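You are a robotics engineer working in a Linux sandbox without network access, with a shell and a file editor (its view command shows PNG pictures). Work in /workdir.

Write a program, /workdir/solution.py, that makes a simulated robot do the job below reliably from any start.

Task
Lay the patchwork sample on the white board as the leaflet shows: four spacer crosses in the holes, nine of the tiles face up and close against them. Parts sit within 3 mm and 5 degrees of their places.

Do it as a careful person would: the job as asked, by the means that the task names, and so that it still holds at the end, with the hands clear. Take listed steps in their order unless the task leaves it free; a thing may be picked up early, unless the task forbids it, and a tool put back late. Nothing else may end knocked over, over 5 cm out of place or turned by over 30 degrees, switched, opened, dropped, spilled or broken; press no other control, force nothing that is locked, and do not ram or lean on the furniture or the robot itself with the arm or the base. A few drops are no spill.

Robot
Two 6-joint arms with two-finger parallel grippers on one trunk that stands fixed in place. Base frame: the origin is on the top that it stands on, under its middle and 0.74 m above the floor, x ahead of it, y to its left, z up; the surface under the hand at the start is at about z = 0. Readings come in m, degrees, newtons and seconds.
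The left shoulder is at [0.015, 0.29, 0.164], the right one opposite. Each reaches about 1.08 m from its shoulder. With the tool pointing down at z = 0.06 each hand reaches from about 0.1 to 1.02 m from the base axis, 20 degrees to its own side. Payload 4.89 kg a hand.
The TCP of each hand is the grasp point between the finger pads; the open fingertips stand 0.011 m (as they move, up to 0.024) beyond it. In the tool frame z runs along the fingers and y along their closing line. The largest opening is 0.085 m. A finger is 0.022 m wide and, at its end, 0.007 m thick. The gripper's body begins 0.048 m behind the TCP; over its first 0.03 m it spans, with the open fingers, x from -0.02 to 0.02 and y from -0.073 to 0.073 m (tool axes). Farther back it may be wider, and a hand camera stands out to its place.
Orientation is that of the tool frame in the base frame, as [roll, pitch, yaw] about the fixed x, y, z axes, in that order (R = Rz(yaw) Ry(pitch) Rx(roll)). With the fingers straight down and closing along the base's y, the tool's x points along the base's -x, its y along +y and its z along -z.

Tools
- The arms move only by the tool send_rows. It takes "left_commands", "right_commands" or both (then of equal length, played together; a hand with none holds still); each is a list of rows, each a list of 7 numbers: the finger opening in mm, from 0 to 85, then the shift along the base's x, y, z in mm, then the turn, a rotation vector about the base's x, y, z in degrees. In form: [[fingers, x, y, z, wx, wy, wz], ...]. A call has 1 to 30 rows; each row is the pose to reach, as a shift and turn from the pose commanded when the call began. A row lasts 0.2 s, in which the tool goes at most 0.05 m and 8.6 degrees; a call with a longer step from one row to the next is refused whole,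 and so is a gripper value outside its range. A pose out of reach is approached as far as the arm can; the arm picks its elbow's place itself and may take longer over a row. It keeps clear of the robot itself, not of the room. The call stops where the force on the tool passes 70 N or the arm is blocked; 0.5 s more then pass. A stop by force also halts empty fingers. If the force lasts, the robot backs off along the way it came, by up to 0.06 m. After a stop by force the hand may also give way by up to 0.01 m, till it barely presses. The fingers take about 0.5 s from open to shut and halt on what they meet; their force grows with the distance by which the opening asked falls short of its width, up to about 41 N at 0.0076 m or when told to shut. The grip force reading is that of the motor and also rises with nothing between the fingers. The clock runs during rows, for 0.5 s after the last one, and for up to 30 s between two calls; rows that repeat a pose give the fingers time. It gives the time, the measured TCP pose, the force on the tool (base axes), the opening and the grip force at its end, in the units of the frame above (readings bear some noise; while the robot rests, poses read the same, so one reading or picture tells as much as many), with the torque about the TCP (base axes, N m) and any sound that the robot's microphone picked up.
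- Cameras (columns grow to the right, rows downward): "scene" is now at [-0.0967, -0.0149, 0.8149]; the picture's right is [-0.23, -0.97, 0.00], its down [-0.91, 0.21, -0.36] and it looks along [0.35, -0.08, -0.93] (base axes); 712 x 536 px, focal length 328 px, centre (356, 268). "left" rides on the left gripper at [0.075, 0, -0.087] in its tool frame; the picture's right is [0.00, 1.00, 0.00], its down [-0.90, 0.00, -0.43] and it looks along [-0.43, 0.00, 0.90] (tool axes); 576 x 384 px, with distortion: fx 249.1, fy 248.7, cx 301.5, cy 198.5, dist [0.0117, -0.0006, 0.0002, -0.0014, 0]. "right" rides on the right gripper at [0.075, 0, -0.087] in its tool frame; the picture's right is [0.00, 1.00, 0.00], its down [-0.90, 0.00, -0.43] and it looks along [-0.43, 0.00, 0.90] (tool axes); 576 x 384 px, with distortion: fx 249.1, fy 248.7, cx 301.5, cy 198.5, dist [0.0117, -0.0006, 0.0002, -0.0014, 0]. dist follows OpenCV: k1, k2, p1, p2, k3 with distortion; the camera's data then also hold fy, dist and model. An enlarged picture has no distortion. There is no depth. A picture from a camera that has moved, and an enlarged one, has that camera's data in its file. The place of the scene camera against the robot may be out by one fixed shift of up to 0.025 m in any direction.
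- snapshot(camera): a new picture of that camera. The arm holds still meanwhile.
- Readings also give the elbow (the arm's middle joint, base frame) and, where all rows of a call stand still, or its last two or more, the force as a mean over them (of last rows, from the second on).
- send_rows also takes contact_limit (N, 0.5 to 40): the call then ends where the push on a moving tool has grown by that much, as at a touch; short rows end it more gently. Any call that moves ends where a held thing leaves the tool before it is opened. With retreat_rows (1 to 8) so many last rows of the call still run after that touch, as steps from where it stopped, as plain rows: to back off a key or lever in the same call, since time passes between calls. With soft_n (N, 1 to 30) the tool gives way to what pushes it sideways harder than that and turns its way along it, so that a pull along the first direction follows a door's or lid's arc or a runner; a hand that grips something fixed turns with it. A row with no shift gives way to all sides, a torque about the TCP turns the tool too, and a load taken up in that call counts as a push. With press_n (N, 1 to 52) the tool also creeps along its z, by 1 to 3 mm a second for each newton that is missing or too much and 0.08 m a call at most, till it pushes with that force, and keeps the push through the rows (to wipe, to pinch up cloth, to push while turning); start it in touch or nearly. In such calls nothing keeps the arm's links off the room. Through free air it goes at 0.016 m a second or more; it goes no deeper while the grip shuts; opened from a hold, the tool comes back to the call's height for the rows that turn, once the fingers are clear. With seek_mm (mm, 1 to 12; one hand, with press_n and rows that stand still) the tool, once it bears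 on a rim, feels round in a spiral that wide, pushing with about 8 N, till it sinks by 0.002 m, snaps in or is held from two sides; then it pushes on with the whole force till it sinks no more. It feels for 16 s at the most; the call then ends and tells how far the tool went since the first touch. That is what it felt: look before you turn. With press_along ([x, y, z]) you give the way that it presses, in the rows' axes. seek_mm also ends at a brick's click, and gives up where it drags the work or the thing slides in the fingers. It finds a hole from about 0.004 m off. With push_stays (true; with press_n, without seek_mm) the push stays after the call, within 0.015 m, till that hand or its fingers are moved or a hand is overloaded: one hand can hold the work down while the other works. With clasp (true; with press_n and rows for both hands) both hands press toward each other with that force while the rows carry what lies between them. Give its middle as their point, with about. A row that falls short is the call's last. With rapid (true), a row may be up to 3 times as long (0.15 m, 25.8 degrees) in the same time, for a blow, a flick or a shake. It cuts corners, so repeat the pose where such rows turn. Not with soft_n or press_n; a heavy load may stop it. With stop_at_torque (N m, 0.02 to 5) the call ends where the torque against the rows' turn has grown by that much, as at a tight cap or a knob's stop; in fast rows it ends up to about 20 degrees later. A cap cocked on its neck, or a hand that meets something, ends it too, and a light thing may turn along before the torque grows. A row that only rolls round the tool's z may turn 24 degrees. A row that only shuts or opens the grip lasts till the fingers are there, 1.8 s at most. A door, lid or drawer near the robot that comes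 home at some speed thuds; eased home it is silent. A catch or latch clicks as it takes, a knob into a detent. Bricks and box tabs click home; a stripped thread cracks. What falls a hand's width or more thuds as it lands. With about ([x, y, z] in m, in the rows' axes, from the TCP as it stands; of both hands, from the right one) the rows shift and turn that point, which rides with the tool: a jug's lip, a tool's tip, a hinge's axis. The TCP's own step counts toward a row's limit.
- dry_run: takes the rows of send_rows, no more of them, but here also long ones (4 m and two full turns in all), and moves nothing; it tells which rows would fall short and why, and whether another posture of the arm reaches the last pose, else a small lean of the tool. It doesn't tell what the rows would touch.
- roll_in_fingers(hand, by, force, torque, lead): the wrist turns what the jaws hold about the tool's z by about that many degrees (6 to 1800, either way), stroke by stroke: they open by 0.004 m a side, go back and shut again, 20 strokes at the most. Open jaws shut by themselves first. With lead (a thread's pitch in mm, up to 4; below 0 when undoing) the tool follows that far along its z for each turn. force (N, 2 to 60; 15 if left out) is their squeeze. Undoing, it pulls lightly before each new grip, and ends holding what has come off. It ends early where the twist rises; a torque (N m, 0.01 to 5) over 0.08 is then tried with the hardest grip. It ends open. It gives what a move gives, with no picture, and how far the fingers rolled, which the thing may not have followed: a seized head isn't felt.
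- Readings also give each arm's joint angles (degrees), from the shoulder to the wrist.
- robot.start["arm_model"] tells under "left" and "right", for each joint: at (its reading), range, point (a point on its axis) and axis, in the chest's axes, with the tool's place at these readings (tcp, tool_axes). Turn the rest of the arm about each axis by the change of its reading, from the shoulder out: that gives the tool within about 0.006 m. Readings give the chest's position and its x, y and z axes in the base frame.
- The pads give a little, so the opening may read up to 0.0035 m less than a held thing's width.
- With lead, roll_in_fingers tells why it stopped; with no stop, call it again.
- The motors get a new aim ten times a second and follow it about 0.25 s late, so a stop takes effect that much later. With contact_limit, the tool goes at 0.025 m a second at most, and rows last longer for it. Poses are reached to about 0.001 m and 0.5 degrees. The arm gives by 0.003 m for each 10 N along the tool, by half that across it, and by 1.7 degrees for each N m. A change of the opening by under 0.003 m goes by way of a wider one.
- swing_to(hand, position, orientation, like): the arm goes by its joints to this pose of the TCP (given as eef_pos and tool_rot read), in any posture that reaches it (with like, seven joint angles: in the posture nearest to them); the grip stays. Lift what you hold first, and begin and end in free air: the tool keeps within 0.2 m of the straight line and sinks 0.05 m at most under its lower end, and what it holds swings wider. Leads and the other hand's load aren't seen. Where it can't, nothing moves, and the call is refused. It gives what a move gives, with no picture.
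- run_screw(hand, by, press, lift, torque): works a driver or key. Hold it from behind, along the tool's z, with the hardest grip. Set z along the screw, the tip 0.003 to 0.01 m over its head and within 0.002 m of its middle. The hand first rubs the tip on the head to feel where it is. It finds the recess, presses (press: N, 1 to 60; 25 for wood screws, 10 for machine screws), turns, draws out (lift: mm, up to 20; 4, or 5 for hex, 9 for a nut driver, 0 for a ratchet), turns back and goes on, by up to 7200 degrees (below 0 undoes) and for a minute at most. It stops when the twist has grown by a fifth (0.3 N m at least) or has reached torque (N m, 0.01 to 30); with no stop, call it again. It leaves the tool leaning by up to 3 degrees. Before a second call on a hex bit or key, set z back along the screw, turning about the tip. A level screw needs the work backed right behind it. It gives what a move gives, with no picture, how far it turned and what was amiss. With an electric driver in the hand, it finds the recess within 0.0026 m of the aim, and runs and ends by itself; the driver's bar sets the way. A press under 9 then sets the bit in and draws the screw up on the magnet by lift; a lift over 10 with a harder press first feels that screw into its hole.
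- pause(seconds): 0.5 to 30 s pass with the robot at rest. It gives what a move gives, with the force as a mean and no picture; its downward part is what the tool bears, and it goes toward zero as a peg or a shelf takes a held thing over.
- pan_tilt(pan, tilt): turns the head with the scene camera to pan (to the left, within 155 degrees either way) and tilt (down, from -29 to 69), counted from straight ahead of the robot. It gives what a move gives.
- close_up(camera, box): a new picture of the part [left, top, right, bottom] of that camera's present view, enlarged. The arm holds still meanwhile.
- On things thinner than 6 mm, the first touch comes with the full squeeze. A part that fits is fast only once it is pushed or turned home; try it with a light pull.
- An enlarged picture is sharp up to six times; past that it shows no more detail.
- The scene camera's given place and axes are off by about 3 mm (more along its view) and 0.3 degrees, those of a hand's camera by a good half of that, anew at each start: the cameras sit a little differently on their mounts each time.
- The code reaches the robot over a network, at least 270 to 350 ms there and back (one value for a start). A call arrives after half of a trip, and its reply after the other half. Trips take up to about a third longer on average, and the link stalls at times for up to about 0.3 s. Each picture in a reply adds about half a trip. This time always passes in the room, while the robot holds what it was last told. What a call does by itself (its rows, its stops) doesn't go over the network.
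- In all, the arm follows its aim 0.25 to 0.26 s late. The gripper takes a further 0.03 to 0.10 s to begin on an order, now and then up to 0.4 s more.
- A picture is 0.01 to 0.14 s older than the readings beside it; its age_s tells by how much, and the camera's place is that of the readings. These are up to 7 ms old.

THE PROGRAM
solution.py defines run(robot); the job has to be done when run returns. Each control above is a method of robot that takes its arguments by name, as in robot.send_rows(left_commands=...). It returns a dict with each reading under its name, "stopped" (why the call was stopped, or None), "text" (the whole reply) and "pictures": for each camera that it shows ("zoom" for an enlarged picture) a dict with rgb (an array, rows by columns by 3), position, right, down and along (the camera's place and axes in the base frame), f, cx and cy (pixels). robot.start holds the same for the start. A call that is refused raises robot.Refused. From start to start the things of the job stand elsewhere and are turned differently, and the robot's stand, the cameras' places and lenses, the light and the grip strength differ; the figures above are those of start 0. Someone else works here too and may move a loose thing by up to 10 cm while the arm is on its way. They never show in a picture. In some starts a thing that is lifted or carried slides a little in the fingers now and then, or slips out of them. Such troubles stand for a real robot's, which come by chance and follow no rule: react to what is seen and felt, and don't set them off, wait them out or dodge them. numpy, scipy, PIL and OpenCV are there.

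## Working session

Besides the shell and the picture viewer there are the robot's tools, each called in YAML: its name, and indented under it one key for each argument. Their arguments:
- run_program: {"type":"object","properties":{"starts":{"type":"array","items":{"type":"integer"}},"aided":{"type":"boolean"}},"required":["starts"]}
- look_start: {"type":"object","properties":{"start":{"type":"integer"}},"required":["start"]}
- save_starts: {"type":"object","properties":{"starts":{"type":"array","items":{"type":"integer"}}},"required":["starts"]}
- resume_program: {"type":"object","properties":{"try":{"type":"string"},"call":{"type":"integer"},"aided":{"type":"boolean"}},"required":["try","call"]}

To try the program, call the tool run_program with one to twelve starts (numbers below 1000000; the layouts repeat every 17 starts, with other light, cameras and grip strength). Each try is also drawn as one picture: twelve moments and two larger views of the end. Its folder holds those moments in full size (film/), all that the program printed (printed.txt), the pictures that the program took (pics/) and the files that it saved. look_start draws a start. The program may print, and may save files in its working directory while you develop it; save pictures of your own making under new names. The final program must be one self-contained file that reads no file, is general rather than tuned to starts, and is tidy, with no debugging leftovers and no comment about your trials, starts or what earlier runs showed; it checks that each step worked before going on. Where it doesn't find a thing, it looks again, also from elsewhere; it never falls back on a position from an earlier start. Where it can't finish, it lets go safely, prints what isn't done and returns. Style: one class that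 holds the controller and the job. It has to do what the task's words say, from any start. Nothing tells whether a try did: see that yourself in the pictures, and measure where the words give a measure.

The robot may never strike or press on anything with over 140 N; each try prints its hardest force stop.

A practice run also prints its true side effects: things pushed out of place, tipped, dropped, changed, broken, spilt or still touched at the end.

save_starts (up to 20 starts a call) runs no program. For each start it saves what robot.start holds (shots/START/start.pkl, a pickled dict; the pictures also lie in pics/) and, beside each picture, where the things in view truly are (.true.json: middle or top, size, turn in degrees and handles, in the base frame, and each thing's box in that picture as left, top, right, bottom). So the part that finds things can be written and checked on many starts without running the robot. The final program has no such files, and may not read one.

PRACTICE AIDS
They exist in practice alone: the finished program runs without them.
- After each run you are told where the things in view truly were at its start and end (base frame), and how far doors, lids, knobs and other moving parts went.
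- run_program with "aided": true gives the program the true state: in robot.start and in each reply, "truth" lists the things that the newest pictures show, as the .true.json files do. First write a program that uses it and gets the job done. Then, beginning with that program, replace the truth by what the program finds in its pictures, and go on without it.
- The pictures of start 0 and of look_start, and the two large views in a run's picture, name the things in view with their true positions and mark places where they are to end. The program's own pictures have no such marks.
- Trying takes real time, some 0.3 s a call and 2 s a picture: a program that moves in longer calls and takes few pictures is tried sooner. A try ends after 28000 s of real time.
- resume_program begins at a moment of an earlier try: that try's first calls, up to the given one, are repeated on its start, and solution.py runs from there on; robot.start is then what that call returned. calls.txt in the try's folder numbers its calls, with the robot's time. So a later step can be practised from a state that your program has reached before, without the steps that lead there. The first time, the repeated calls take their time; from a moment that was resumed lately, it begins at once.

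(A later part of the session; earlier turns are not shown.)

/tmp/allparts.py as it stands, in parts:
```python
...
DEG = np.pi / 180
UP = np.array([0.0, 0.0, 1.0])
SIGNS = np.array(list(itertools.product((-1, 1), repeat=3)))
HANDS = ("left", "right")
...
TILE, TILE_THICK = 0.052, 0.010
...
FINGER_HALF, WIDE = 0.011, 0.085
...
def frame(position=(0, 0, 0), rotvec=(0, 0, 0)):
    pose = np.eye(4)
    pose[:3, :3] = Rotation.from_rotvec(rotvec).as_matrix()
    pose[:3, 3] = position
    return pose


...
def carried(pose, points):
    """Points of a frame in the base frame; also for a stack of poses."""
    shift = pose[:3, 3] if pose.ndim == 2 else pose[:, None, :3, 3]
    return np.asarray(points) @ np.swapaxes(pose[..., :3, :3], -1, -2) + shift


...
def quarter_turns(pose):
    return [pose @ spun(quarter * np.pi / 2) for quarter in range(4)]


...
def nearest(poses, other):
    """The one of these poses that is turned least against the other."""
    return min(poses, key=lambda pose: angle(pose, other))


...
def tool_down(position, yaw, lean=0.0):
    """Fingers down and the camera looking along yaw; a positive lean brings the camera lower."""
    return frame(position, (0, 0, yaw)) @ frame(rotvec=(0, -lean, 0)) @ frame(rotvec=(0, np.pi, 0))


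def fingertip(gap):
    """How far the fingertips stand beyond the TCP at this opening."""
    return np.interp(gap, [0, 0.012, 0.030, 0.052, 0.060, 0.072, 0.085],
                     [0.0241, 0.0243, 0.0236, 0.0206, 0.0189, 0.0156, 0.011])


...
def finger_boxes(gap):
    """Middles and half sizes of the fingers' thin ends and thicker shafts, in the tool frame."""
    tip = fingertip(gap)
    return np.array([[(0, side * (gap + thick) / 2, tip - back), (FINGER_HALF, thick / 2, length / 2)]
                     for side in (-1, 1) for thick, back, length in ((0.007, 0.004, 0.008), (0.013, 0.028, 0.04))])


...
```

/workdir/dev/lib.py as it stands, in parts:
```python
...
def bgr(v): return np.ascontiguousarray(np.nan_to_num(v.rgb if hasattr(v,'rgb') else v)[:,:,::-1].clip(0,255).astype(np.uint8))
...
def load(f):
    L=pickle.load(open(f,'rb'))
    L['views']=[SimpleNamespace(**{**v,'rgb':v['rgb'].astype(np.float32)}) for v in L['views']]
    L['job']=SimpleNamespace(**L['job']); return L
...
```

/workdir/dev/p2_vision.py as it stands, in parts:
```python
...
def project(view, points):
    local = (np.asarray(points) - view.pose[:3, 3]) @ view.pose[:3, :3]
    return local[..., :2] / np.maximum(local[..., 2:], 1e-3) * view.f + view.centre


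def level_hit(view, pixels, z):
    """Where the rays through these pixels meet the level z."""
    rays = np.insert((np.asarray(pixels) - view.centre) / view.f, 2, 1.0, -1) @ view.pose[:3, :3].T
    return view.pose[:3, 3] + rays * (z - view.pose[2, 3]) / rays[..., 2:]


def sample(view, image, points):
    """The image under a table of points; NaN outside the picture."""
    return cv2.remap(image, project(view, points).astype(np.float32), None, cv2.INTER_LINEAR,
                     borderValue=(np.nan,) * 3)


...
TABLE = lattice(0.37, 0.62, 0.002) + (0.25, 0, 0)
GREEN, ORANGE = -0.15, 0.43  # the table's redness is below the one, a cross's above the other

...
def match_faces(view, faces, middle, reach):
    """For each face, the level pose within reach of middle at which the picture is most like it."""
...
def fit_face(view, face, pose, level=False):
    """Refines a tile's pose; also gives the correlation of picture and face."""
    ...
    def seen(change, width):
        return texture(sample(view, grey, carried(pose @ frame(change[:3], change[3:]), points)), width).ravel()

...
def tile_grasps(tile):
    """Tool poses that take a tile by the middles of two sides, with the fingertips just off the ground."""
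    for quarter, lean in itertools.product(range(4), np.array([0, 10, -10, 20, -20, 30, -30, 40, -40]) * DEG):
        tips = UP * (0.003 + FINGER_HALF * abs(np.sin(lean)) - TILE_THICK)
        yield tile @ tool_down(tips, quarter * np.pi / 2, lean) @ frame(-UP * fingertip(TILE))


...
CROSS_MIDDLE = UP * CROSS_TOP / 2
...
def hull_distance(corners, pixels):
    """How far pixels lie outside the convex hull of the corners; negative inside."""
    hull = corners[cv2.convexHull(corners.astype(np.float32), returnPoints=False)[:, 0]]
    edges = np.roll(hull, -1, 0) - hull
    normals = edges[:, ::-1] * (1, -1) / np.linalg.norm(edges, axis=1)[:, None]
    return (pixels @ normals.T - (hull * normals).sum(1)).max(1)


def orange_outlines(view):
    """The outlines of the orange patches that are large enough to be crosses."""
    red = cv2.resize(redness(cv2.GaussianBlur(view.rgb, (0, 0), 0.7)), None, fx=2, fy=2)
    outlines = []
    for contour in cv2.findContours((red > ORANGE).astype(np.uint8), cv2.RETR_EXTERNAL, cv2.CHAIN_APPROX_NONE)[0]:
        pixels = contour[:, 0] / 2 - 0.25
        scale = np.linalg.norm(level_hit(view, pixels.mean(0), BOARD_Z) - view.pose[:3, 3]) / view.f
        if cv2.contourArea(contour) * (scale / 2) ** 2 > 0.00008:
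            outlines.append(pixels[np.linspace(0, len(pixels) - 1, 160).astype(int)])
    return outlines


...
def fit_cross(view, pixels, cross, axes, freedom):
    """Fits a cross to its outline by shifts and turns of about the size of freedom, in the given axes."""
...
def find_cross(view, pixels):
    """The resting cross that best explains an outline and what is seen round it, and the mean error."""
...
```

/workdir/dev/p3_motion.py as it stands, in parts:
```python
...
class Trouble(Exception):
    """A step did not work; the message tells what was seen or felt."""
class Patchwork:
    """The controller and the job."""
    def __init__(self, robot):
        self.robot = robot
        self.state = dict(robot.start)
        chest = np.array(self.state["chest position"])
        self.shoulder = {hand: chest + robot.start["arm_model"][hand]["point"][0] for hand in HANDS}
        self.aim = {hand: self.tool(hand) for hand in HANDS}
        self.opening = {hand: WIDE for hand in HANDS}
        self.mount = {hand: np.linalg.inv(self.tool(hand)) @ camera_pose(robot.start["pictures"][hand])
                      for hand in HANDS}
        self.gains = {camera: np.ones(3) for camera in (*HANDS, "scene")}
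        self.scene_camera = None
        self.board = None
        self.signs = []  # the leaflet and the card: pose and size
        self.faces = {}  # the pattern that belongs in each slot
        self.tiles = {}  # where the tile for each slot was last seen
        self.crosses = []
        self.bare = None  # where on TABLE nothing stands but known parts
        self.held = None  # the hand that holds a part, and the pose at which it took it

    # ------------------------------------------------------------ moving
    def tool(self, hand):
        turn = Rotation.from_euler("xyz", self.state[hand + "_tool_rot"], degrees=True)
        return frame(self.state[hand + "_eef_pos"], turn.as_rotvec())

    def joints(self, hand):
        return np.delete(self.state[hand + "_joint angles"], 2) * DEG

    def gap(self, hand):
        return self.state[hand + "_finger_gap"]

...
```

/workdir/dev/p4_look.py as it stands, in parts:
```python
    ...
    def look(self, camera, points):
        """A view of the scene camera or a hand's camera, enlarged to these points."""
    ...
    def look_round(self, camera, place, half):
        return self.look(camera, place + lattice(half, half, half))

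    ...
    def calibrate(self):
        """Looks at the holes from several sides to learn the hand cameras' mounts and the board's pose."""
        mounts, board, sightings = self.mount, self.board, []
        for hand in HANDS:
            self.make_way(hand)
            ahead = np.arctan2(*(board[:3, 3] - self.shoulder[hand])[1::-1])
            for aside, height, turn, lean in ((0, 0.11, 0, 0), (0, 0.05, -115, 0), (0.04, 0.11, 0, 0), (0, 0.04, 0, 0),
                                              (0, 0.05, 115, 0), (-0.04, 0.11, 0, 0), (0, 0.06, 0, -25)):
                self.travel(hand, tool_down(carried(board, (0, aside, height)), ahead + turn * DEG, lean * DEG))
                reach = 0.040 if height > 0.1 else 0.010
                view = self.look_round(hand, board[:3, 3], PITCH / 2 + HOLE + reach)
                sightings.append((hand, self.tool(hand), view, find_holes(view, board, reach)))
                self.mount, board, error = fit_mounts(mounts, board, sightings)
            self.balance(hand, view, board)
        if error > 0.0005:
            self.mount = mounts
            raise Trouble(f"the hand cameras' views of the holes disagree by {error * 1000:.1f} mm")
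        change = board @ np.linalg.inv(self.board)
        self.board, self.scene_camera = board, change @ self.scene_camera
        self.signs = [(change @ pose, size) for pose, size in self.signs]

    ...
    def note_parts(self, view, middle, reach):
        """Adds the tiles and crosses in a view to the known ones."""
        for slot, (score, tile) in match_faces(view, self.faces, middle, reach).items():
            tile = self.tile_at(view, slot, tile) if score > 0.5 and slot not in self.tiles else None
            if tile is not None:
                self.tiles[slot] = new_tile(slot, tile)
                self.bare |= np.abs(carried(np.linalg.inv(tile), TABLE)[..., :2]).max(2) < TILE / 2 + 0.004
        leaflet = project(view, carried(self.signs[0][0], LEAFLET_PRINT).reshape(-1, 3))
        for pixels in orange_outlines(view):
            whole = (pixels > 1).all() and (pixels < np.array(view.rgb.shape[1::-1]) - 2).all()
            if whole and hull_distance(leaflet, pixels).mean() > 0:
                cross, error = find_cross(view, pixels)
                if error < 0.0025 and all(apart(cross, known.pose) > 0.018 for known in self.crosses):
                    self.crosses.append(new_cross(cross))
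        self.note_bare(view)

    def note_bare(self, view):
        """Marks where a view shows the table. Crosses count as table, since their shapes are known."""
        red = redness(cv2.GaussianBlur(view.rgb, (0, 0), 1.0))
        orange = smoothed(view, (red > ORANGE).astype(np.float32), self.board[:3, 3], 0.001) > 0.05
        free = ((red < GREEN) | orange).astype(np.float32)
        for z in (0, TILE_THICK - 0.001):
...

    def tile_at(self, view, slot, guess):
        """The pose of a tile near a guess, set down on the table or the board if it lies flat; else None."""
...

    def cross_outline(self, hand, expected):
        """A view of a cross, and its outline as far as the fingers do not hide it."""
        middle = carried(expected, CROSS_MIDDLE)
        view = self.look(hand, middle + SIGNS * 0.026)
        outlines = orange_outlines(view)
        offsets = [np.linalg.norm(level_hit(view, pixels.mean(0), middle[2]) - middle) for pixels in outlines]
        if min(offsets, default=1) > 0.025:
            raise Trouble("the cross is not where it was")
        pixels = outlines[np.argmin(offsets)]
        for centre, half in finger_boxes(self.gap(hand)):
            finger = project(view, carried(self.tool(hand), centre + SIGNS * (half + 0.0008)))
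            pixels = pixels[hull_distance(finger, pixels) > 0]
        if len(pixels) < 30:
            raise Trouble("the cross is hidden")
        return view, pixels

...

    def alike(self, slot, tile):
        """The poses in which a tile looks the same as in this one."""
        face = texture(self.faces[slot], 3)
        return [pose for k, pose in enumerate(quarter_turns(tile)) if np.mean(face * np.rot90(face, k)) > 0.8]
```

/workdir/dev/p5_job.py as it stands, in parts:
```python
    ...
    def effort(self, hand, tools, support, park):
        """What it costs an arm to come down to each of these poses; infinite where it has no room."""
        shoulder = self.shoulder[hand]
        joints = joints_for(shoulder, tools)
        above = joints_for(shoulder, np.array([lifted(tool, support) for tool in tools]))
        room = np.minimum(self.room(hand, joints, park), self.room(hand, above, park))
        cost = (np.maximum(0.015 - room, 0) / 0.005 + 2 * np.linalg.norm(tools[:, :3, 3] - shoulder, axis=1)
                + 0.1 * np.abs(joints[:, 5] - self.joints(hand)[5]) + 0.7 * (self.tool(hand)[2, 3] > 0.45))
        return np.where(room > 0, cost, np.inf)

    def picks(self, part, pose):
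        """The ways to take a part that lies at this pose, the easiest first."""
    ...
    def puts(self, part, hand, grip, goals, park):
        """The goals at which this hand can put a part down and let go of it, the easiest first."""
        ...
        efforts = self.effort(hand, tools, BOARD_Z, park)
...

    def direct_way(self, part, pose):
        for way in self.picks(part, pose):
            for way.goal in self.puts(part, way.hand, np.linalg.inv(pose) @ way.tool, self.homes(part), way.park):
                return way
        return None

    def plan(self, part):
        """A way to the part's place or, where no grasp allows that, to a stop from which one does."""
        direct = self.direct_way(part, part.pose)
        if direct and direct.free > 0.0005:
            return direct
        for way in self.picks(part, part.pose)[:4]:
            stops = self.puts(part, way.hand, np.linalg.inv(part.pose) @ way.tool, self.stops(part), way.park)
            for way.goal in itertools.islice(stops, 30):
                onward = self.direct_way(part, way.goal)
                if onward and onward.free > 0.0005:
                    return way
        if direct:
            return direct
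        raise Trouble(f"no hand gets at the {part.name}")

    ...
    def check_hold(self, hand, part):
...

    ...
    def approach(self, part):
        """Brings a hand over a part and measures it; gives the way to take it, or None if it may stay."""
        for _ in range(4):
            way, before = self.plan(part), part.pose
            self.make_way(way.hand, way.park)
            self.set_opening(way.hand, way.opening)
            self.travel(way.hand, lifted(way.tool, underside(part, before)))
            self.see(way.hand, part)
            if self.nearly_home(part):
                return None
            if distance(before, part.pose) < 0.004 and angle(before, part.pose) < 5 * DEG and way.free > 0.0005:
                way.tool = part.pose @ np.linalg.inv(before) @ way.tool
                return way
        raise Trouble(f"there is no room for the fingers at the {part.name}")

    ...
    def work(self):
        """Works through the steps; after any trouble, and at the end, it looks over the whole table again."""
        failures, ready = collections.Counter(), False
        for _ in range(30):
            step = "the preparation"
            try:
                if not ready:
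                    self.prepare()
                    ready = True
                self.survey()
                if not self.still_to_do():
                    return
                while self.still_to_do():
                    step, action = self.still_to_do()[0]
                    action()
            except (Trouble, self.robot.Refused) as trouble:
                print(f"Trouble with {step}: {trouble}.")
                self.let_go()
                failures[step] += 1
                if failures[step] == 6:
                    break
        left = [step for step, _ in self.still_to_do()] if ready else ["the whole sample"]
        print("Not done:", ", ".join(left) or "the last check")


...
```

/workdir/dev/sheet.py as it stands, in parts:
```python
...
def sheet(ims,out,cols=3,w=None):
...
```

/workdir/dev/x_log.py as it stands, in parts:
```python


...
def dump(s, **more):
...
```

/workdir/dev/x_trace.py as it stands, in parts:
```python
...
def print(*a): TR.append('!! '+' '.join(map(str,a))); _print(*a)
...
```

```bash
cd /workdir && python3 - <<'E'
import re
def sub(f,a,b):
    s=open(f).read(); assert s.count(a)==1,(f,a,s.count(a)); open(f,'w').write(s.replace(a,b))
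V='dev/p2_vision.py'; K='dev/p4_look.py'; J='dev/p5_job.py'; M='dev/p3_motion.py'
sub(V,'''    """Tool poses that take a tile by the middles of two sides, with the fingertips just off the ground."""
    for quarter, lean in itertools.product(range(4), np.array([0, 10, -10, 20, -20, 30, -30, 40, -40]) * DEG):
        tips = UP * (0.003 + FINGER_HALF * abs(np.sin(lean)) - TILE_THICK)
        yield tile @ tool_down(tips, quarter * np.pi / 2, lean) @ frame(-UP * fingertip(TILE))
''','''    """Tool poses that take a tile by two sides, with the fingertips just off the ground."""
    styles = [(0, 0), (10, 0), (20, 0), (30, 0), (40, 0), (0, 0.016), (15, 0.012), (30, 0.012), (45, 0.011)]
    styles += [(-lean, -back) for lean, back in styles[1:]]
    for turned, (lean, back) in itertools.product(quarter_turns(tile), styles):
        tips = (-back, 0, 0.003 + FINGER_HALF * abs(np.sin(lean * DEG)) - TILE_THICK)
        yield turned @ tool_down(tips, 0, lean * DEG) @ frame(-UP * fingertip(TILE))
''')
sub(V,'def orange_outlines(view):','def orange_outlines(view, level=ORANGE):')
sub(V,'(red > ORANGE).astype(np.uint8), cv2.RETR','(red > level).astype(np.uint8), cv2.RETR')
sub(V,"GREEN, ORANGE = -0.15, 0.43  # the table's redness is below the one, a cross's above the other",
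      "# Levels of redness: the table is less red than GREEN, the board than PALE, and all but a cross than ORANGE.\nGREEN, PALE, ORANGE = -0.15, 0.2, 0.43")
s=open(K).read()
a=s.index('    def cross_outline('); b=s.index('    def alike(')
s=s[:a]+'''    def cross_at(self, hand, view, expected, fit):
        """The best fit to the outline of a cross near this pose, as far as the fingers do not hide it."""
        middle, fits = carried(expected, CROSS_MIDDLE), []
        for pixels in orange_outlines(view, PALE) + orange_outlines(view):
            if np.linalg.norm(level_hit(view, pixels.mean(0), middle[2]) - middle) < 0.02:
                pixels = pixels[inside(view, pixels)]
                for centre, half in finger_boxes(self.gap(hand)):
                    finger = project(view, carried(self.tool(hand), centre + SIGNS * (half + 0.0008)))
                    pixels = pixels[hull_distance(finger, pixels) > 0]
                if len(pixels) > 30:
                    fits.append(fit(pixels))
        return min(fits, key=lambda found: found[1], default=(None, np.inf))

    def see(self, hand, part):
        """Measures a resting part with the hand's camera, near the place where it was last seen."""
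        def fit(pixels):
            cross, error = find_cross(view, pixels)
            if error > 0.0008:
                return fit_cross(view, pixels, cross, np.eye(4), [0.01, 0.01, 0.005, 0.3, 0.3, 0.3])[0], error
            return cross, error

        if part.slot is None:
            view = self.look(hand, carried(part.pose, CROSS_MIDDLE) + SIGNS * 0.026)
            cross, error = self.cross_at(hand, view, part.pose, fit)
            poses = quarter_turns(cross) if error < 0.003 else []
        else:
            view = self.look_round(hand, part.pose[:3, 3], 0.055)
            guess = match_faces(view, {part.slot: self.faces[part.slot]}, part.pose[:3, 3], 0.02)[part.slot][1]
            tile = self.tile_at(view, part.slot, guess)
            poses = [] if tile is None else self.alike(part.slot, tile)
        if not poses:
            raise Trouble(f"the {part.name} is not where it was")
        part.pose = nearest(poses, part.pose)
        self.note_bare(view)

    def see_held(self, hand, part, grip):
        """Measures anew how the tool stands in the frame of the part that it holds."""
        def fit(pixels):
            return fit_cross(view, pixels, expected, self.tool(hand), [0.003, 0.001, 0.002, 0.01, 0.2, 0.03])

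        self.check_hold(hand, part)
        expected = self.tool(hand) @ np.linalg.inv(grip)
        if part.slot is None:
            view = self.look(hand, carried(expected, CROSS_MIDDLE) + SIGNS * 0.018)
            pose, error = self.cross_at(hand, view, expected, fit)
            good = error < 0.0006
        else:
            view = self.look(hand, carried(expected, SIGNS * (0.036, 0.036, 0.008)))
            pose, score = fit_face(view, self.faces[part.slot], expected)
            good = score > 0.7
        if not good:
            raise Trouble(f"the {part.name} does not sit in the fingers as expected")
        return np.linalg.inv(pose) @ self.tool(hand)

'''+s[b:]
open(K,'w').write(s)
sub(K,'''            whole = (pixels > 1).all() and (pixels < np.array(view.rgb.shape[1::-1]) - 2).all()
            if whole and hull''','''            if inside(view, pixels).all() and hull''')
sub(V,'''def sample(view, image, points):''','''def inside(view, pixels):
    return ((pixels > 1) & (pixels < np.array(view.rgb.shape[1::-1]) - 2)).all(-1)


def sample(view, image, points):''')
sub(J,'''        cost = (np.maximum(0.015 - room, 0) / 0.005 + 2 * np.linalg.norm(tools[:, :3, 3] - shoulder, axis=1)
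                + 0.1 * np.abs(joints[:, 5] - self.joints(hand)[5]) + 0.7 * (self.tool(hand)[2, 3] > 0.45))
        return np.where(room > 0, cost, np.inf)
''','''        cost = (np.interp(room, [-0.008, 0, 0.015], [12, 3, 0]) + 2 * np.linalg.norm(tools[:, :3, 3] - shoulder, axis=1)
                + 0.1 * np.abs(joints[:, 5] - self.joints(hand)[5]) + 0.7 * (self.tool(hand)[2, 3] > 0.45))
        for tried_hand, tried in self.tried:
            cost += 3 * (tried_hand == hand) * (np.abs(tools - tried).max((1, 2)) < 0.2)
        return np.where(room > -0.008, cost, np.inf)
''')
sub(J,'''            for hand in HANDS:
                best = min((k for k, arm in enumerate(arms) if arm[0] == hand), key=effort.__getitem__)
                ways.append(SimpleNamespace(hand=hand, park=arms[best][1], tool=tool, free=free[tight.argmin()],
                                            opening=part.openings[tight.argmin()],
                                            cost=effort[best] + tight.min() + np.arccos(-tool[2, 2].clip(-1)) * 6))
''','''            off_middle = np.linalg.norm((carried(tool, UP * fingertip(part.widths[1])) - pose[:3, 3])[:2])
            awkward = tight.min() + 6 * np.arccos(-tool[2, 2].clip(-1, 1)) + 150 * off_middle
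            for hand in HANDS:
                best = min((k for k, arm in enumerate(arms) if arm[0] == hand), key=effort.__getitem__)
                ways.append(SimpleNamespace(hand=hand, park=arms[best][1], tool=tool, free=free[tight.argmin()],
                                            opening=part.openings[tight.argmin()], cost=effort[best] + awkward))
''')
sub(J,'''    def direct_way(self, part, pose):
        for way in self.picks(part, pose):
''','''    def direct_way(self, part, pose, ways):
        for way in ways:
''')
sub(J,'''        direct = self.direct_way(part, part.pose)
        if direct and direct.free > 0.0005:
            return direct
        for way in self.picks(part, part.pose)[:4]:
            stops = self.puts(part, way.hand, np.linalg.inv(part.pose) @ way.tool, self.stops(part), way.park)
            for way.goal in itertools.islice(stops, 30):
                onward = self.direct_way(part, way.goal)
''','''        ways = self.picks(part, part.pose)
        direct = self.direct_way(part, part.pose, ways)
        for way in ways[:4]:
            if direct and direct.cost < way.cost + 9:
                break
            stops = self.puts(part, way.hand, np.linalg.inv(part.pose) @ way.tool, self.stops(part), way.park)
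            for way.goal in itertools.islice(stops, 30):
                onward = self.direct_way(part, way.goal, self.picks(part, way.goal))
''')
sub(J,'''            way, before = self.plan(part), part.pose
''','''            way, before = self.plan(part), part.pose
            self.trying = way.hand, way.tool
''')
sub(J,'''                print(f"Trouble with {step}: {trouble}.")
''','''                print(f"Trouble with {step}: {trouble}.")
                self.tried += [self.trying] * bool(self.trying)
                self.trying = None
''')
sub(M,'''        self.held = None  # the hand that holds a part, and the pose at which it took it
''','''        self.held = None  # the hand that holds a part, the part, and the pose at which it was taken
        self.trying, self.tried = None, []  # the present grasp and those that led to trouble: hand and pose
''')
E
cat >> dev/x_trace.py <<'E'
import copy
_survey=Patchwork.survey
def survey(s):
    _survey(s)
    if not FIRST:
        d=copy.deepcopy({k:v for k,v in vars(s).items() if k not in('robot','state')})
        for p in (*d['tiles'].values(),*d['crosses']): p.grasps=None
        FIRST.append(d); pickle.dump(d,open('first.pkl','wb'))
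FIRST=[]; Patchwork.survey=survey
E
sed -i 's/^wrap(.creep.,lambda s,r,p,h,d,f,n,\*\*k: f"F/wrap("creep",lambda s,r,p,h,d,f,n,**k: (f>3 or k) and f"F/' dev/x_trace.py
grep -n "creep" dev/x_trace.py; dev/build.sh dev/x_log.py dev/x_trace.py
```

```text
22:wrap("creep",lambda s,r,p,h,d,f,n,**k: (f>3 or k) and f"F{f} n{n} {k or ''} went {r*1000:.1f} at {mm(s.tool(h)[:3,3])} force {s.state.get(h+'_mean force')} {s.state['stopped'] or ''}")
1384 solution.py
```

run_program:
  starts: [0,3]

```text
start 0: the program ran to its end; ended at 1460 s after 661 calls; force stops 0; side effects: none; picture: runs/012_start0/film.png
truly, at the start (base frame, m): spacer cross middle [0.417, -0.238, 0.018], turned -27.0 degrees; spacer cross middle [0.45, -0.354, 0.027], turned -86.0 degrees; spacer cross middle [0.452, -0.399, 0.027], turned -86.0 degrees; spacer cross middle [0.35, -0.385, 0.018], turned 10.0 degrees; daisy tile middle [0.306, 0.268, 0.005], turned -77.0 degrees; trellis tile middle [0.281, -0.304, 0.005], turned 172.0 degrees; star tile middle [0.129, 0.28, 0.005], turned 76.0 degrees; diamond tile middle [0.42, 0.073, 0.005], turned -85.0 degrees; chequered tile middle [0.115, -0.076, 0.005], turned -140.0 degrees; petal tile middle [0.192, -0.268, 0.005], turned 136.0 degrees; lattice tile middle [0.429, 0.202, 0.005], turned 65.0 degrees; leaflet middle [0.6, 0.088, 0.133], turned -94.0 degrees; pattern card middle [0.62, -0.301, 0.111], turned -69.0 degrees; spacer stand middle [0.451, -0.376, 0.009], turned -86.0 degrees; striped tile middle [0.34, 0.08, 0.005], turned -90.0 degrees; cube pattern tile middle [0.25, 0.17, 0.005], turned -90.0 degrees
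truly, at the end (base frame, m): spacer cross middle [0.348, -0.072, 0.027], turned 0.0 degrees; spacer cross middle [0.348, -0.128, 0.027], turned 1.0 degrees; spacer cross middle [0.227, -0.128, 0.029], turned 124.0 degrees; spacer cross middle [0.292, -0.072, 0.027], turned 179.0 degrees; daisy tile middle [0.32, -0.1, 0.023], turned 180.0 degrees; trellis tile middle [0.379, -0.1, 0.023], turned -90.0 degrees; star tile middle [0.26, -0.096, 0.023], turned 170.0 degrees; wheel tile middle [0.319, -0.04, 0.023], turned -86.0 degrees; diamond tile middle [0.32, -0.155, 0.023], turned -90.0 degrees; chequered tile middle [0.376, -0.044, 0.023], turned -90.0 degrees; petal tile middle [0.376, -0.155, 0.023], turned 91.0 degrees; square pattern tile middle [0.264, -0.041, 0.023], turned -2.0 degrees; lattice tile middle [0.262, -0.156, 0.023], turned 0.0 degrees
Trouble with the near left cross: the fingers are 0 mm apart and do not hold the cross.
Trouble with the near right tile: the right hand was stopped on its way down: stopped in row 8 (right hand): the force on the tool changed by as much as was asked; the commanded pose now lies on the row's line, as far along as the tool got.
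Trouble with the near right cross: no hand gets at the cross.
Trouble with the near right cross: no hand gets at the cross.
Trouble with the near right cross: no hand gets at the cross.
Trouble with the near right cross: no hand gets at the cross.
Trouble with the near right cross: no hand gets at the cross.
Trouble with the near right cross: no hand gets at the cross.
Not done: the near right cross, the far tile, the left tile, the near tile, the far right tile, the near left tile

start 3: the program ran to its end; ended at 1470 s after 740 calls; force stops 0; side effects: none; picture: runs/012_start3/film.png
truly, at the start (base frame, m): spacer cross middle [0.487, -0.234, 0.018], turned -92.0 degrees; spacer cross middle [0.352, -0.222, 0.009], turned -126.0 degrees; spacer cross middle [0.353, -0.27, 0.009], turned -80.0 degrees; spacer cross middle [0.42, -0.328, 0.027], turned -90.0 degrees; daisy tile middle [0.369, 0.257, 0.005], turned -87.0 degrees; trellis tile middle [0.301, -0.202, 0.005], turned -74.0 degrees; star tile middle [0.274, 0.415, 0.005], turned -102.0 degrees; wheel tile middle [0.088, -0.15, 0.005], turned -69.0 degrees; diamond tile middle [0.415, 0.162, 0.005], turned 19.0 degrees; chequered tile middle [0.256, 0.184, 0.005], turned 78.0 degrees; petal tile middle [0.193, -0.16, 0.005], turned 65.0 degrees; square pattern tile middle [0.27, -0.319, 0.005], turned -104.0 degrees; lattice tile middle [0.396, 0.356, 0.005], turned -60.0 degrees; leaflet middle [0.608, 0.146, 0.133], turned -93.0 degrees; pattern card middle [0.614, -0.283, 0.111], turned -81.0 degrees; striped tile middle [0.34, 0.18, 0.005], turned -90.0 degrees
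truly, at the end (base frame, m): spacer cross middle [0.292, 0.028, 0.027], turned 0.0 degrees; spacer cross middle [0.348, -0.028, 0.027], turned 1.0 degrees; spacer cross middle [0.292, -0.028, 0.027], turned 1.0 degrees; daisy tile middle [0.32, 0.0, 0.023], turned -90.0 degrees; trellis tile middle [0.378, 0.001, 0.023], turned -88.0 degrees; star tile middle [0.263, -0.001, 0.023], turned 90.0 degrees; wheel tile middle [0.32, 0.056, 0.023], turned 90.0 degrees; diamond tile middle [0.321, -0.057, 0.023], turned 0.0 degrees; chequered tile middle [0.375, 0.055, 0.023], turned 90.0 degrees; petal tile middle [0.377, -0.055, 0.023], turned 90.0 degrees; square pattern tile middle [0.265, 0.055, 0.023], turned -90.0 degrees; lattice tile middle [0.265, -0.056, 0.023], turned -90.0 degrees
Trouble with the far right cross: the cross has slid too far in the fingers.
Trouble with the far right cross: the cross does not sit squarely in its hole.
Trouble with the far right cross: the cross has slid too far in the fingers.
```

```bash
cd /workdir; cut -c1-200 runs/012_start0/trace.txt | grep -v "settle" | head -120
```

```text
 110.8 #52 calibrate board [320.0, -100.0] 0.05 gains [[0.94, 0.98, 1.09], [0.92, 0.99, 1.1], [0.93, 0.99, 1.09]]
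 116.2 #60 survey tiles 9 crosses [([417.0, -237.7, 17.5], (0.0)), ([350.1, -384.8, 17.5], (0.0)), ([450.0, -353.6, 26.5], (0.0)), ([452.9, -398.5, 26.5], (0.0))] misfits [((-1, -1), [-164.4, -358.3, 
 116.2 #60 plan cross at [417.0, -237.7, -0.0] right park 55 lean 0.0 open 0.032 free 8.1 cost 1.6 goal [28.0, 28.0, -9.0] cpu 0.9
 144.2 #64 see v24 cross [416.8, -238.2, 0.0] tilt 0.0 change [-0.2, -0.5, 0.0] [0.0, 0.0, -0.1]
 163.2 #73 see_held v25 [-0.2, -0.1, 0.4] [-0.4, -0.9, 0.4] gap 0.0117
 176.7 #81 lower True off [0.1, 0.2, -0.4] [0.2, -0.0, -0.1]
 183.0 #85 see v26 cross [348.2, -71.7, 9.0] tilt 0.0 change [0.2, 0.3, -0.0] [0.0, 0.0, 0.3]
 183.0 #85 plan cross at [450.0, -353.6, 9.0] right park 55 lean 0.0 open 0.032 free 13.3 cost 0.9 goal [28.0, -28.0, -9.0] cpu 0.5
 192.2 #89 see v27 cross [449.6, -353.5, 9.0] tilt 0.0 change [-0.4, 0.1, 0.0] [0.0, 0.0, 0.3]
 219.6 #102 see_held v28 [-0.1, 0.0, 0.1] [0.1, -1.0, 0.0] gap 0.0116
 235.2 #111 lower True off [0.0, 0.1, 0.0] [-0.1, -0.2, 0.2]
 241.2 #115 see v29 cross [348.2, -127.9, 9.0] tilt 0.0 change [0.2, 0.1, 0.0] [0.0, 0.0, 0.2]
 241.2 #115 plan cross at [350.1, -384.8, -0.0] right park 55 lean 0.0 open 0.032 free 26.3 cost 0.7 goal [-28.0, 28.0, -9.0] cpu 0.5
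 251.0 #119 see v30 cross [349.5, -384.9, 0.0] tilt 0.0 change [-0.6, -0.1, 0.0] [0.0, 0.0, 0.7]
!! Trouble with the near left cross: the fingers are 0 mm apart and do not hold the cross.
 272.1 #133 survey tiles 9 crosses [([348.2, -71.7, 26.5], (0.0)), ([348.2, -127.9, 26.5], (0.0)), ([362.6, -462.2, 11.2], (75.3)), ([452.8, -398.5, 26.5], (0.0))] misfits [((-1, -1), [-164.4, -358.3,
 272.1 #133 plan cross at [365.4, -478.9, 15.7] right park 55 lean 30.0 open 0.032 free 26.9 cost 8.9 goal [-28.0, 28.0, -9.0] cpu 0.3
 299.5 #138 see v38 cross [364.6, -478.4, 15.7] tilt 75.3 change [-0.8, 0.5, 0.0] [-0.0, 0.0, -0.7]
 330.0 #151 see_held v39 [-1.2, -0.2, 1.7] [-0.5, 1.3, 1.1] gap 0.0138
 353.7 #166 lower True off [-0.2, -1.0, -1.4] [-0.4, 0.1, -0.1]
 359.3 #170 see v40 cross [292.2, -72.1, 9.0] tilt 0.0 change [0.3, -0.0, -0.0] [0.0, 0.0, -0.1]
 359.3 #170 plan cross at [452.8, -398.5, 9.0] right park 55 lean 0.0 open 0.032 free 14.0 cost 0.9 goal [-28.0, -28.0, -9.0] cpu 0.7
 368.7 #174 see v41 cross [452.5, -398.8, 9.0] tilt 0.0 change [-0.3, -0.2, -0.0] [0.0, 0.0, 0.2]
 394.6 #186 see_held v42 [-0.4, 0.5, 0.2] [0.1, -1.3, 0.4] gap 0.0116
 415.2 #198 lower True off [0.1, 0.4, -0.2] [-0.2, -0.0, 0.1]
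 421.4 #202 see v43 cross [292.1, -127.8, 9.0] tilt 0.0 change [0.1, 0.3, 0.0] [0.0, 0.0, 0.1]
 421.4 #202 plan middle tile at [305.7, 268.2, 10.0] left park 55 lean 0.0 open 0.064 free 31.8 cost 1.4 goal [0.0, 0.0, 10.0] cpu 0.8
 436.6 #207 see v44 middle tile [306.1, 267.7, 10.0] tilt 0.0 change [0.4, -0.5, 0.0] [0.0, 0.0, 0.1]
 455.6 #216 see_held v45 [0.2, -0.2, -0.1] [-0.2, -0.0, -0.0] gap 0.052
 469.9 #223 lower True off [0.1, -0.2, -0.0] [-0.0, -0.2, 0.2]
 475.3 #227 see v46 middle tile [320.3, -100.1, 28.0] tilt 0.0 change [0.3, -0.1, 0.0] [0.0, 0.0, 0.2]
 475.3 #227 plan far tile at [281.7, -304.5, 10.0] left park 55 lean 0.0 open 0.064 free 21.2 cost 1.5 goal [56.3, 0.0, 10.0] cpu 1.1
 483.1 #231 see v47 far tile [281.0, -304.3, 10.0] tilt 0.0 change [-0.7, 0.2, 0.0] [0.0, 0.0, -0.0]
 503.5 #241 see_held v48 [0.2, 0.2, -0.2] [-0.1, -0.0, -0.1] gap 0.052
 518.3 #249 lower True off [-0.1, -1.0, 0.2] [0.1, -0.0, -0.2]
 524.0 #253 see v49 far tile [376.3, -100.8, 28.0] tilt 0.0 change [0.0, -0.8, 0.0] [0.0, 0.0, -0.2]
 524.0 #253 plan left tile at [104.0, -307.6, 10.0] right park 55 lean 30.0 open 0.064 free 17.7 cost 9.6 goal [0.0, 56.3, 10.0] cpu 0.3
 538.6 #258 see v50 left tile [103.8, -306.8, 10.0] tilt 0.0 change [-0.1, 0.8, 0.0] [0.0, 0.0, -0.0]
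 559.0 #268 see_held v51 [-2.5, -0.3, 5.5] [2.3, -14.6, -0.4] gap 0.0519
 565.2 #273 see_held v52 [0.0, -0.0, -0.0] [0.0, -0.0, 0.0] gap 0.0519
 584.3 #283 lower True off [-0.5, 0.3, 0.3] [-0.2, -0.1, -0.4]
 590.5 #287 see v53 left tile [319.6, -43.4, 28.0] tilt 0.0 change [-0.3, 0.3, 0.0] [0.0, 0.0, -0.5]
 590.5 #287 plan right tile at [419.6, 73.5, 10.0] right park 55 lean 0.0 open 0.064 free 7.8 cost 1.3 goal [0.0, -56.3, 10.0] cpu 1.6
 599.7 #291 see v54 right tile [419.7, 72.9, 10.0] tilt 0.0 change [0.1, -0.6, 0.0] [0.0, 0.0, -0.1]
 621.0 #302 see_held v55 [-0.0, 0.1, -0.1] [0.1, -0.2, 0.1] gap 0.0522
 639.1 #311 lower True off [0.2, 0.7, 0.2] [0.2, 0.0, 0.0]
 644.6 #315 see v56 right tile [320.4, -155.3, 28.0] tilt 0.0 change [0.4, 1.0, 0.0] [0.0, 0.0, 0.0]
 644.6 #315 plan near tile at [129.1, 280.4, 10.0] right park 55 lean 10.0 open 0.064 free 32.9 cost 3.2 goal [-56.3, 0.0, 10.0] cpu 0.6
 653.5 #319 see v57 near tile [129.4, 279.6, 10.0] tilt 0.0 change [0.3, -0.8, 0.0] [0.0, 0.0, 0.0]
 676.3 #330 see_held v58 [-0.3, -0.1, 0.1] [0.0, -0.3, -0.1] gap 0.0517
 695.7 #340 lower True off [0.3, 0.3, -0.0] [0.0, 0.2, -0.2]
 701.2 #344 see v59 near tile [264.3, -99.7, 28.0] tilt 0.0 change [0.6, 0.4, 0.0] [0.0, 0.0, -0.2]
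 701.2 #344 plan far left tile at [114.7, -75.8, 10.0] right park 55 lean 10.0 open 0.064 free 32.9 cost 1.9 goal [57.0, 69.0, 10.0] cpu 0.9
 710.1 #348 see v60 far left tile [114.4, -75.4, 10.0] tilt 0.0 change [-0.3, 0.3, 0.0] [0.0, 0.0, -0.1]
 737.7 #362 see_held v61 [0.2, 0.6, -0.1] [0.2, -0.3, 0.3] gap 0.052
 753.5 #370 lower True off [-0.0, 0.2, -0.0] [0.1, 0.2, -0.3]
 759.0 #374 see v62 far left tile [376.6, -30.5, 28.0] tilt 0.0 change [-0.3, 0.4, 0.0] [0.0, 0.0, -0.3]
 786.7 #388 see v63 far left tile [376.8, -44.7, 28.0] tilt 0.0 change [0.2, -0.7, 0.0] [0.0, 0.0, 0.6]
 786.7 #388 push far left tile axis 1 -> [0.9, -0.7, 0.0] 0.3
 810.5 #401 see v64 far left tile [375.3, -44.5, 28.0] tilt 0.0 change [-0.6, 0.2, 0.0] [0.0, 0.0, -0.2]
 810.5 #401 push far left tile axis 0 -> [-0.6, -0.5, 0.0] 0.1
 810.5 #401 plan far right tile at [191.8, -268.4, 10.0] left park 55 lean 0.0 open 0.064 free 22.5 cost 2.2 goal [69.0, -57.0, 10.0] cpu 1.1
 826.0 #406 see v65 far right tile [191.7, -268.2, 10.0] tilt 0.0 change [-0.1, 0.2, 0.0] [0.0, 0.0, -0.0]
 851.2 #419 see_held v66 [0.0, -0.1, 0.1] [-0.2, -0.2, -0.0] gap 0.0519
 866.6 #427 lower True off [0.2, 0.2, -0.2] [-0.2, -0.2, -0.3]
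 872.2 #431 see v67 far right tile [388.9, -156.7, 28.0] tilt 0.0 change [-0.1, 0.2, 0.0] [0.0, 0.0, -0.3]
 901.5 #446 see v68 far right tile [375.2, -157.5, 28.0] tilt 0.0 change [-0.8, -0.8, 0.0] [0.0, 0.0, 0.5]
 901.5 #446 push far right tile axis 0 -> [-0.8, 1.5, 0.0] 0.2
 927.1 #460 see v69 far right tile [375.5, -154.9, 28.0] tilt 0.0 change [0.3, 1.1, 0.0] [0.0, 0.0, 0.5]
 927.1 #460 push far right tile axis 1 -> [-0.5, -1.1, 0.0] 0.7
 927.1 #460 plan near left tile at [272.4, -417.1, 10.0] left park 55 lean 0.0 open 0.064 free 31.8 cost 1.8 goal [-69.0, 57.0, 10.0] cpu 0.6
 932.8 #463 see v70 near left tile [271.6, -416.7, 10.0] tilt 0.0 change [-0.8, 0.5, 0.0] [0.0, 0.0, -0.1]
 952.6 #472 see_held v71 [-0.4, -0.3, 0.3] [0.2, -0.3, 0.0] gap 0.0522
 970.3 #481 lower True off [0.4, -0.7, -0.4] [-0.3, 0.1, 0.0]
 976.2 #485 see v72 near left tile [250.8, -43.3, 28.0] tilt 0.0 change [-0.2, -0.2, 0.0] [0.0, 0.0, -0.0]
1014.5 #505 see v73 near left tile [264.9, -43.4, 28.0] tilt 0.0 change [1.0, -0.1, 0.0] [0.0, 0.0, 0.0]
1014.5 #505 push near left tile axis 0 -> [-1.0, 0.7, 0.0] 0.0
1014.5 #505 plan near right tile at [428.1, 202.3, 10.0] left park 55 lean 0.0 open 0.064 free 31.8 cost 0.9 goal [-57.0, -69.0, 10.0] cpu 1.2
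1021.4 #508 see v74 near right tile [428.4, 201.9, 10.0] tilt 0.0 change [0.3, -0.4, 0.0] [0.0, 0.0, 0.1]
1040.5 #517 see_held v75 [-0.0, 0.4, 0.2] [-0.1, -0.2, -0.3] gap 0.0518
1062.0 #525 creep F6 n18  went 0.0 at [263.7, -170.1, 60.1] force [-0.02, -0.83, 5.41] 
1079.2 #526 creep F8 n4 {'seek_mm': 2} went 0.4 at [262.9, -171.1, 59.7] force [-0.02, 0.5, 7.37] 
1079.2 #526 lower False off [-0.0, -1.8, 18.4] [0.1, -0.1, -0.7]
1084.5 #531 see_held v76 [0.0, 0.0, -0.1] [0.2, -0.3, -0.0] gap 0.0518
1120.5 #547 creep F6 n18  went -0.3 at [263.5, -169.5, 60.0] force [-0.07, 0.02, 5.2] 
1137.6 #548 creep F8 n4 {'seek_mm': 2} went 0.2 at [264.3, -170.4, 59.8] force [-0.09, 0.6, 7.44] 
1137.6 #548 lower False off [1.4, -1.2, 18.6] [-0.0, 0.1, -1.2]
1143.0 #553 see_held v77 [0.0, 0.0, -0.0] [0.0, -0.1, -0.0] gap 0.0518
1164.9 #561 creep F6 n18  went 0.2 at [263.3, -169.6, 59.9] force [-0.13, -0.94, 5.04] 
1171.7 #562 creep F8 n4 {'seek_mm': 2} went 6.2 at [266.0, -168.8, 53.7] force [0.32, -1.7, 6.68] stopped in row 4 (left hand): it sank and bears again, or is held from two sides; the commanded pose i
1171.7 #562 lower False off [3.1, 0.5, 12.6] [0.6, 0.5, 1.1]
1177.2 #567 see_held v78 [0.0, -0.0, -0.0] [0.0, -0.1, -0.0] gap 0.0518
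1195.7 #575 creep F6 n12  went 0.1 at [263.0, -170.3, 54.0] force [0.38, -1.07, 5.05] 
1203.3 #576 creep F8 n4 {'seek_mm': 2} went 12.8 at [260.9, -170.8, 41.2] force [0.16, -0.99, 6.18] stopped in row 4 (left hand): it sank and bears again, or is held from two sides; the commanded pose
1203.3 #576 lower True off [-1.9, -1.6, 0.1] [-0.2, -0.0, 0.3]
1209.2 #580 see v79 near right tile [261.1, -171.0, 28.0] tilt 0.0 change [-1.9, -1.9, -0.0] [0.0, 0.0, 0.3]
1230.3 #587 send NOT REACHED right {'contact_limit': 4} stopped in row 7 (right hand): the force on the tool changed by as much as was asked; the commanded pose now lies on the row's line, as far alon
1247.9 #599 see v80 near right tile [261.6, -160.8, 28.0] tilt 0.0 change [0.5, -4.7, 0.0] [0.0, 0.0, -0.4]
1247.9 #599 push near right tile axis 1 -> [2.4, 4.7, 0.0] 0.1
1271.6 #613 see v81 near right tile [261.8, -155.4, 28.0] tilt 0.0 change [0.2, 0.7, 0.0] [0.0, 0.0, 0.5]
1271.6 #613 push near right tile axis 1 -> [2.2, -0.7, 0.0] 0.4
1282.6 #617 send NOT REACHED right {'contact_limit': 5} stopped in row 8 (right hand): the force on the tool changed by as much as was asked; the commanded pose now lies on the row's line, as far alon
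!! Trouble with the near right tile: the right hand was stopped on its way down: stopped in row 8 (right hand): the force on the tool changed by as much as was asked; the commanded pose now lies on th
1289.7 #626 survey tiles 9 crosses [([348.2, -71.7, 26.5], (0.0)), ([348.2, -127.9, 26.5], (0.0)), ([292.2, -72.1, 26.5], (0.0)), ([227.5, -128.5, 27.2], (78.7))] misfits [((0, 0), [0.5, 0.6, 0.0], (0
!! Trouble with the near right cross: no hand gets at the cross.
1289.7 #633 survey tiles 9 crosses [([348.2, -71.7, 26.5], (0.0)), ([348.2, -127.9, 26.5], (0.0)), ([292.2, -72.1, 26.5], (0.0)), ([227.5, -128.4, 27.2], (78.7))] misfits [((0, 0), [0.5, 0.6, 0.0], (0
!! Trouble with the near right cross: no hand gets at the cross.
1289.7 #640 survey tiles 9 crosses [([348.2, -71.7, 26.5], (0.0)), ([348.2, -127.9, 26.5], (0.0)), ([292.2, -72.1, 26.5], (0.0)), ([227.4, -128.5, 27.2], (78.7))] misfits [((0, 0), [0.5, 0.6, 0.0], (0
!! Trouble with the near right cross: no hand gets at the cross.
1289.7 #647 survey tiles 9 crosses [([348.2, -71.7, 26.5], (0.0)), ([348.2, -127.9, 26.5], (0.0)), ([292.2, -72.1, 26.5], (0.0)), ([227.5, -128.5, 27.2], (78.7))] misfits [((0, 0), [0.5, 0.6, 0.0], (0
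!! Trouble with the near right cross: no hand gets at the cross.
1289.7 #654 survey tiles 9 crosses [([348.2, -71.7, 26.5], (0.0)), ([348.2, -127.9, 26.5], (0.0)), ([292.2, -72.1, 26.5], (0.0)), ([227.4, -128.5, 27.2], (78.7))] misfits [((0, 0), [0.5, 0.6, 0.0], (0
!! Trouble with the near right cross: no hand gets at the cross.
1289.7 #661 survey tiles 9 crosses [([348.2, -71.7, 26.5], (0.0)), ([348.2, -127.9, 26.5], (0.0)), ([292.2, -72.1, 26.5], (0.0)), ([227.4, -128.5, 27.2], (78.7))] misfits [((0, 0), [0.5, 0.6, 0.0], (0
!! Trouble with the near right cross: no hand gets at the cross.
!! Not done: the near right cross, the far tile, the left tile, the near tile, the far right tile, the near left tile
```

```bash
cd /workdir && cat > /tmp/a.py <<'E'
import sys; sys.path.insert(0,'/workdir/dev')
from lib import *
L=load('/workdir/runs/012_start0/log.pkl')
sheet([bgr(L['views'][i]) for i in (59,72,73,75,76,78,79,81,82)],'/workdir/view/a.png',3,w=560)
E
python3 /tmp/a.py
```

```text
(no output)
```

View /workdir/view/a.png

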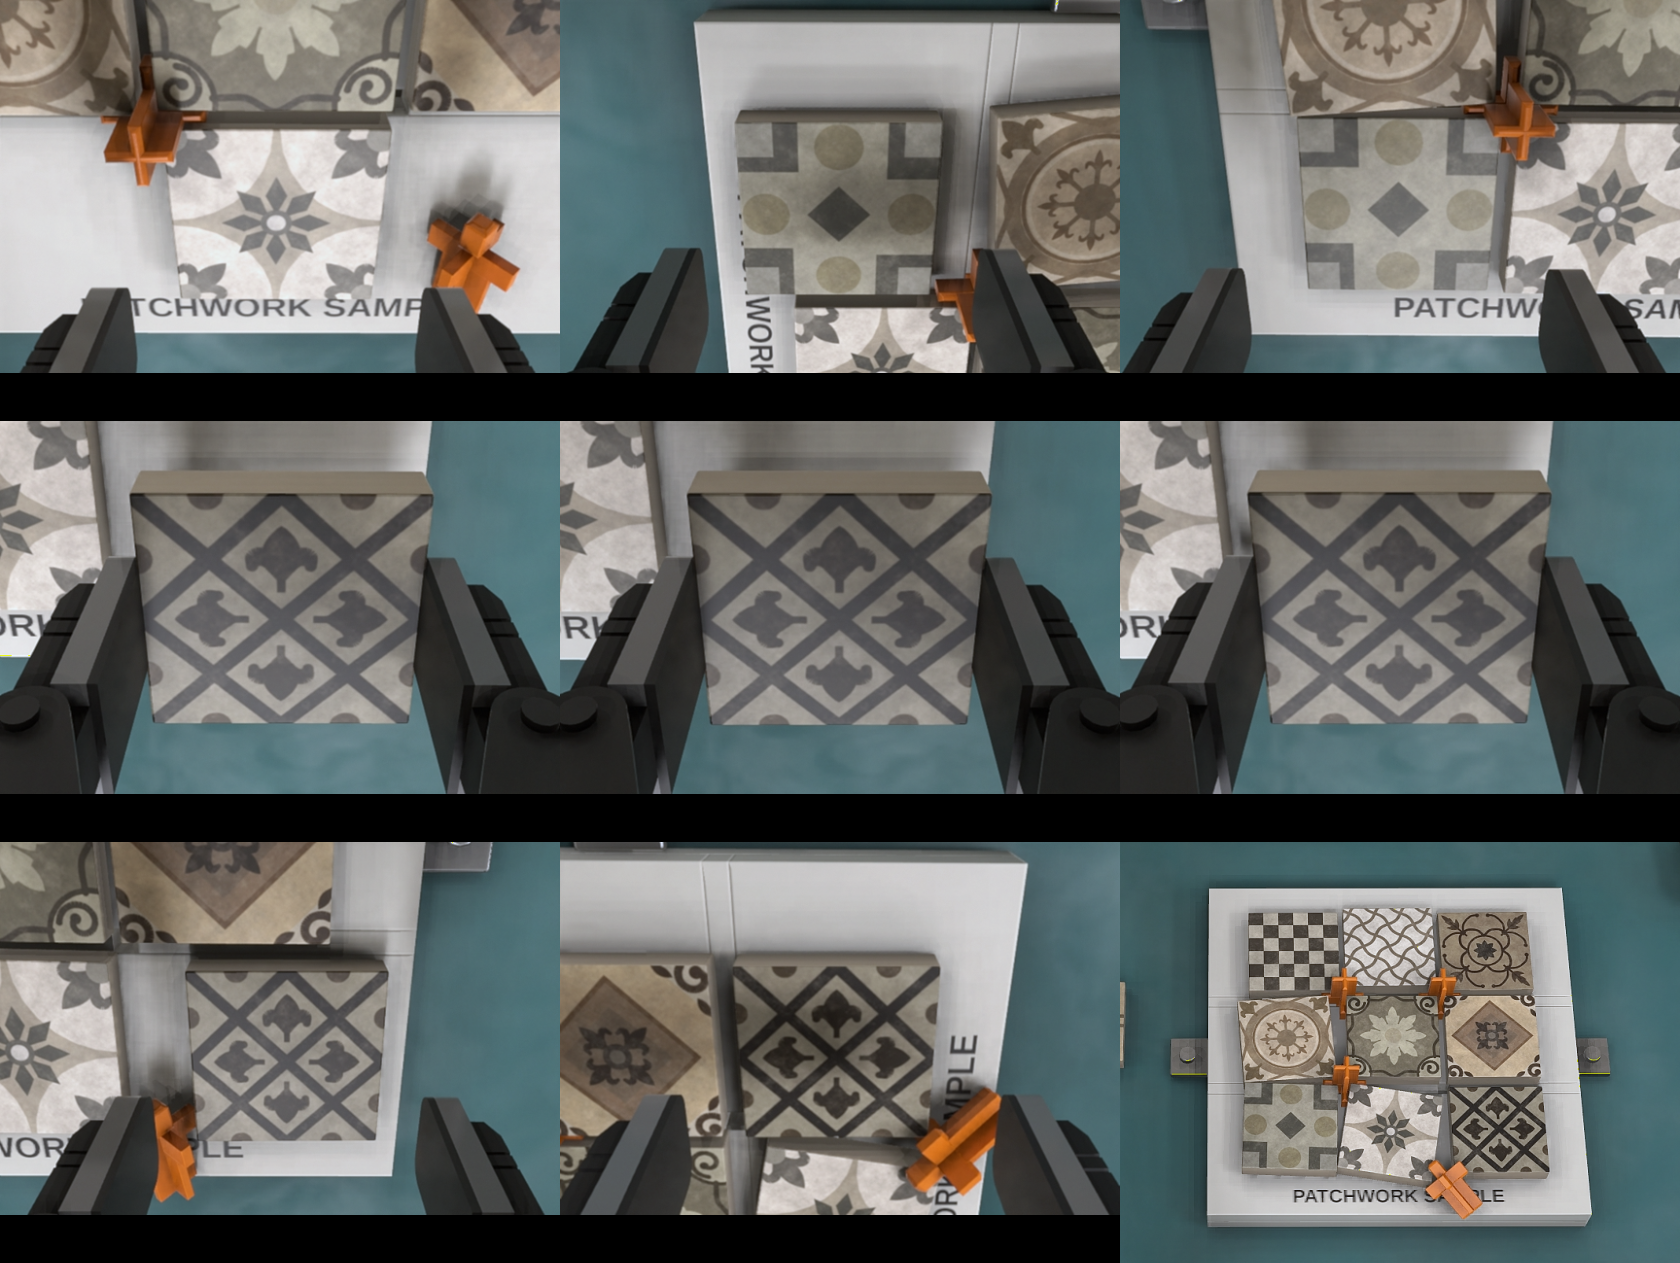

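```bash
cd /workdir && cat > /tmp/a.py <<'E'
import sys; sys.path.insert(0,'/workdir/dev')
from lib import *
L=load('/workdir/runs/012_start0/log.pkl')
sheet([bgr(L['views'][i]) for i in (46,51,53,55,56,58,61,62,63,64,67,68)],'/workdir/view/a.png',3,w=520)
E
python3 /tmp/a.py
```

```text
(no output)
```

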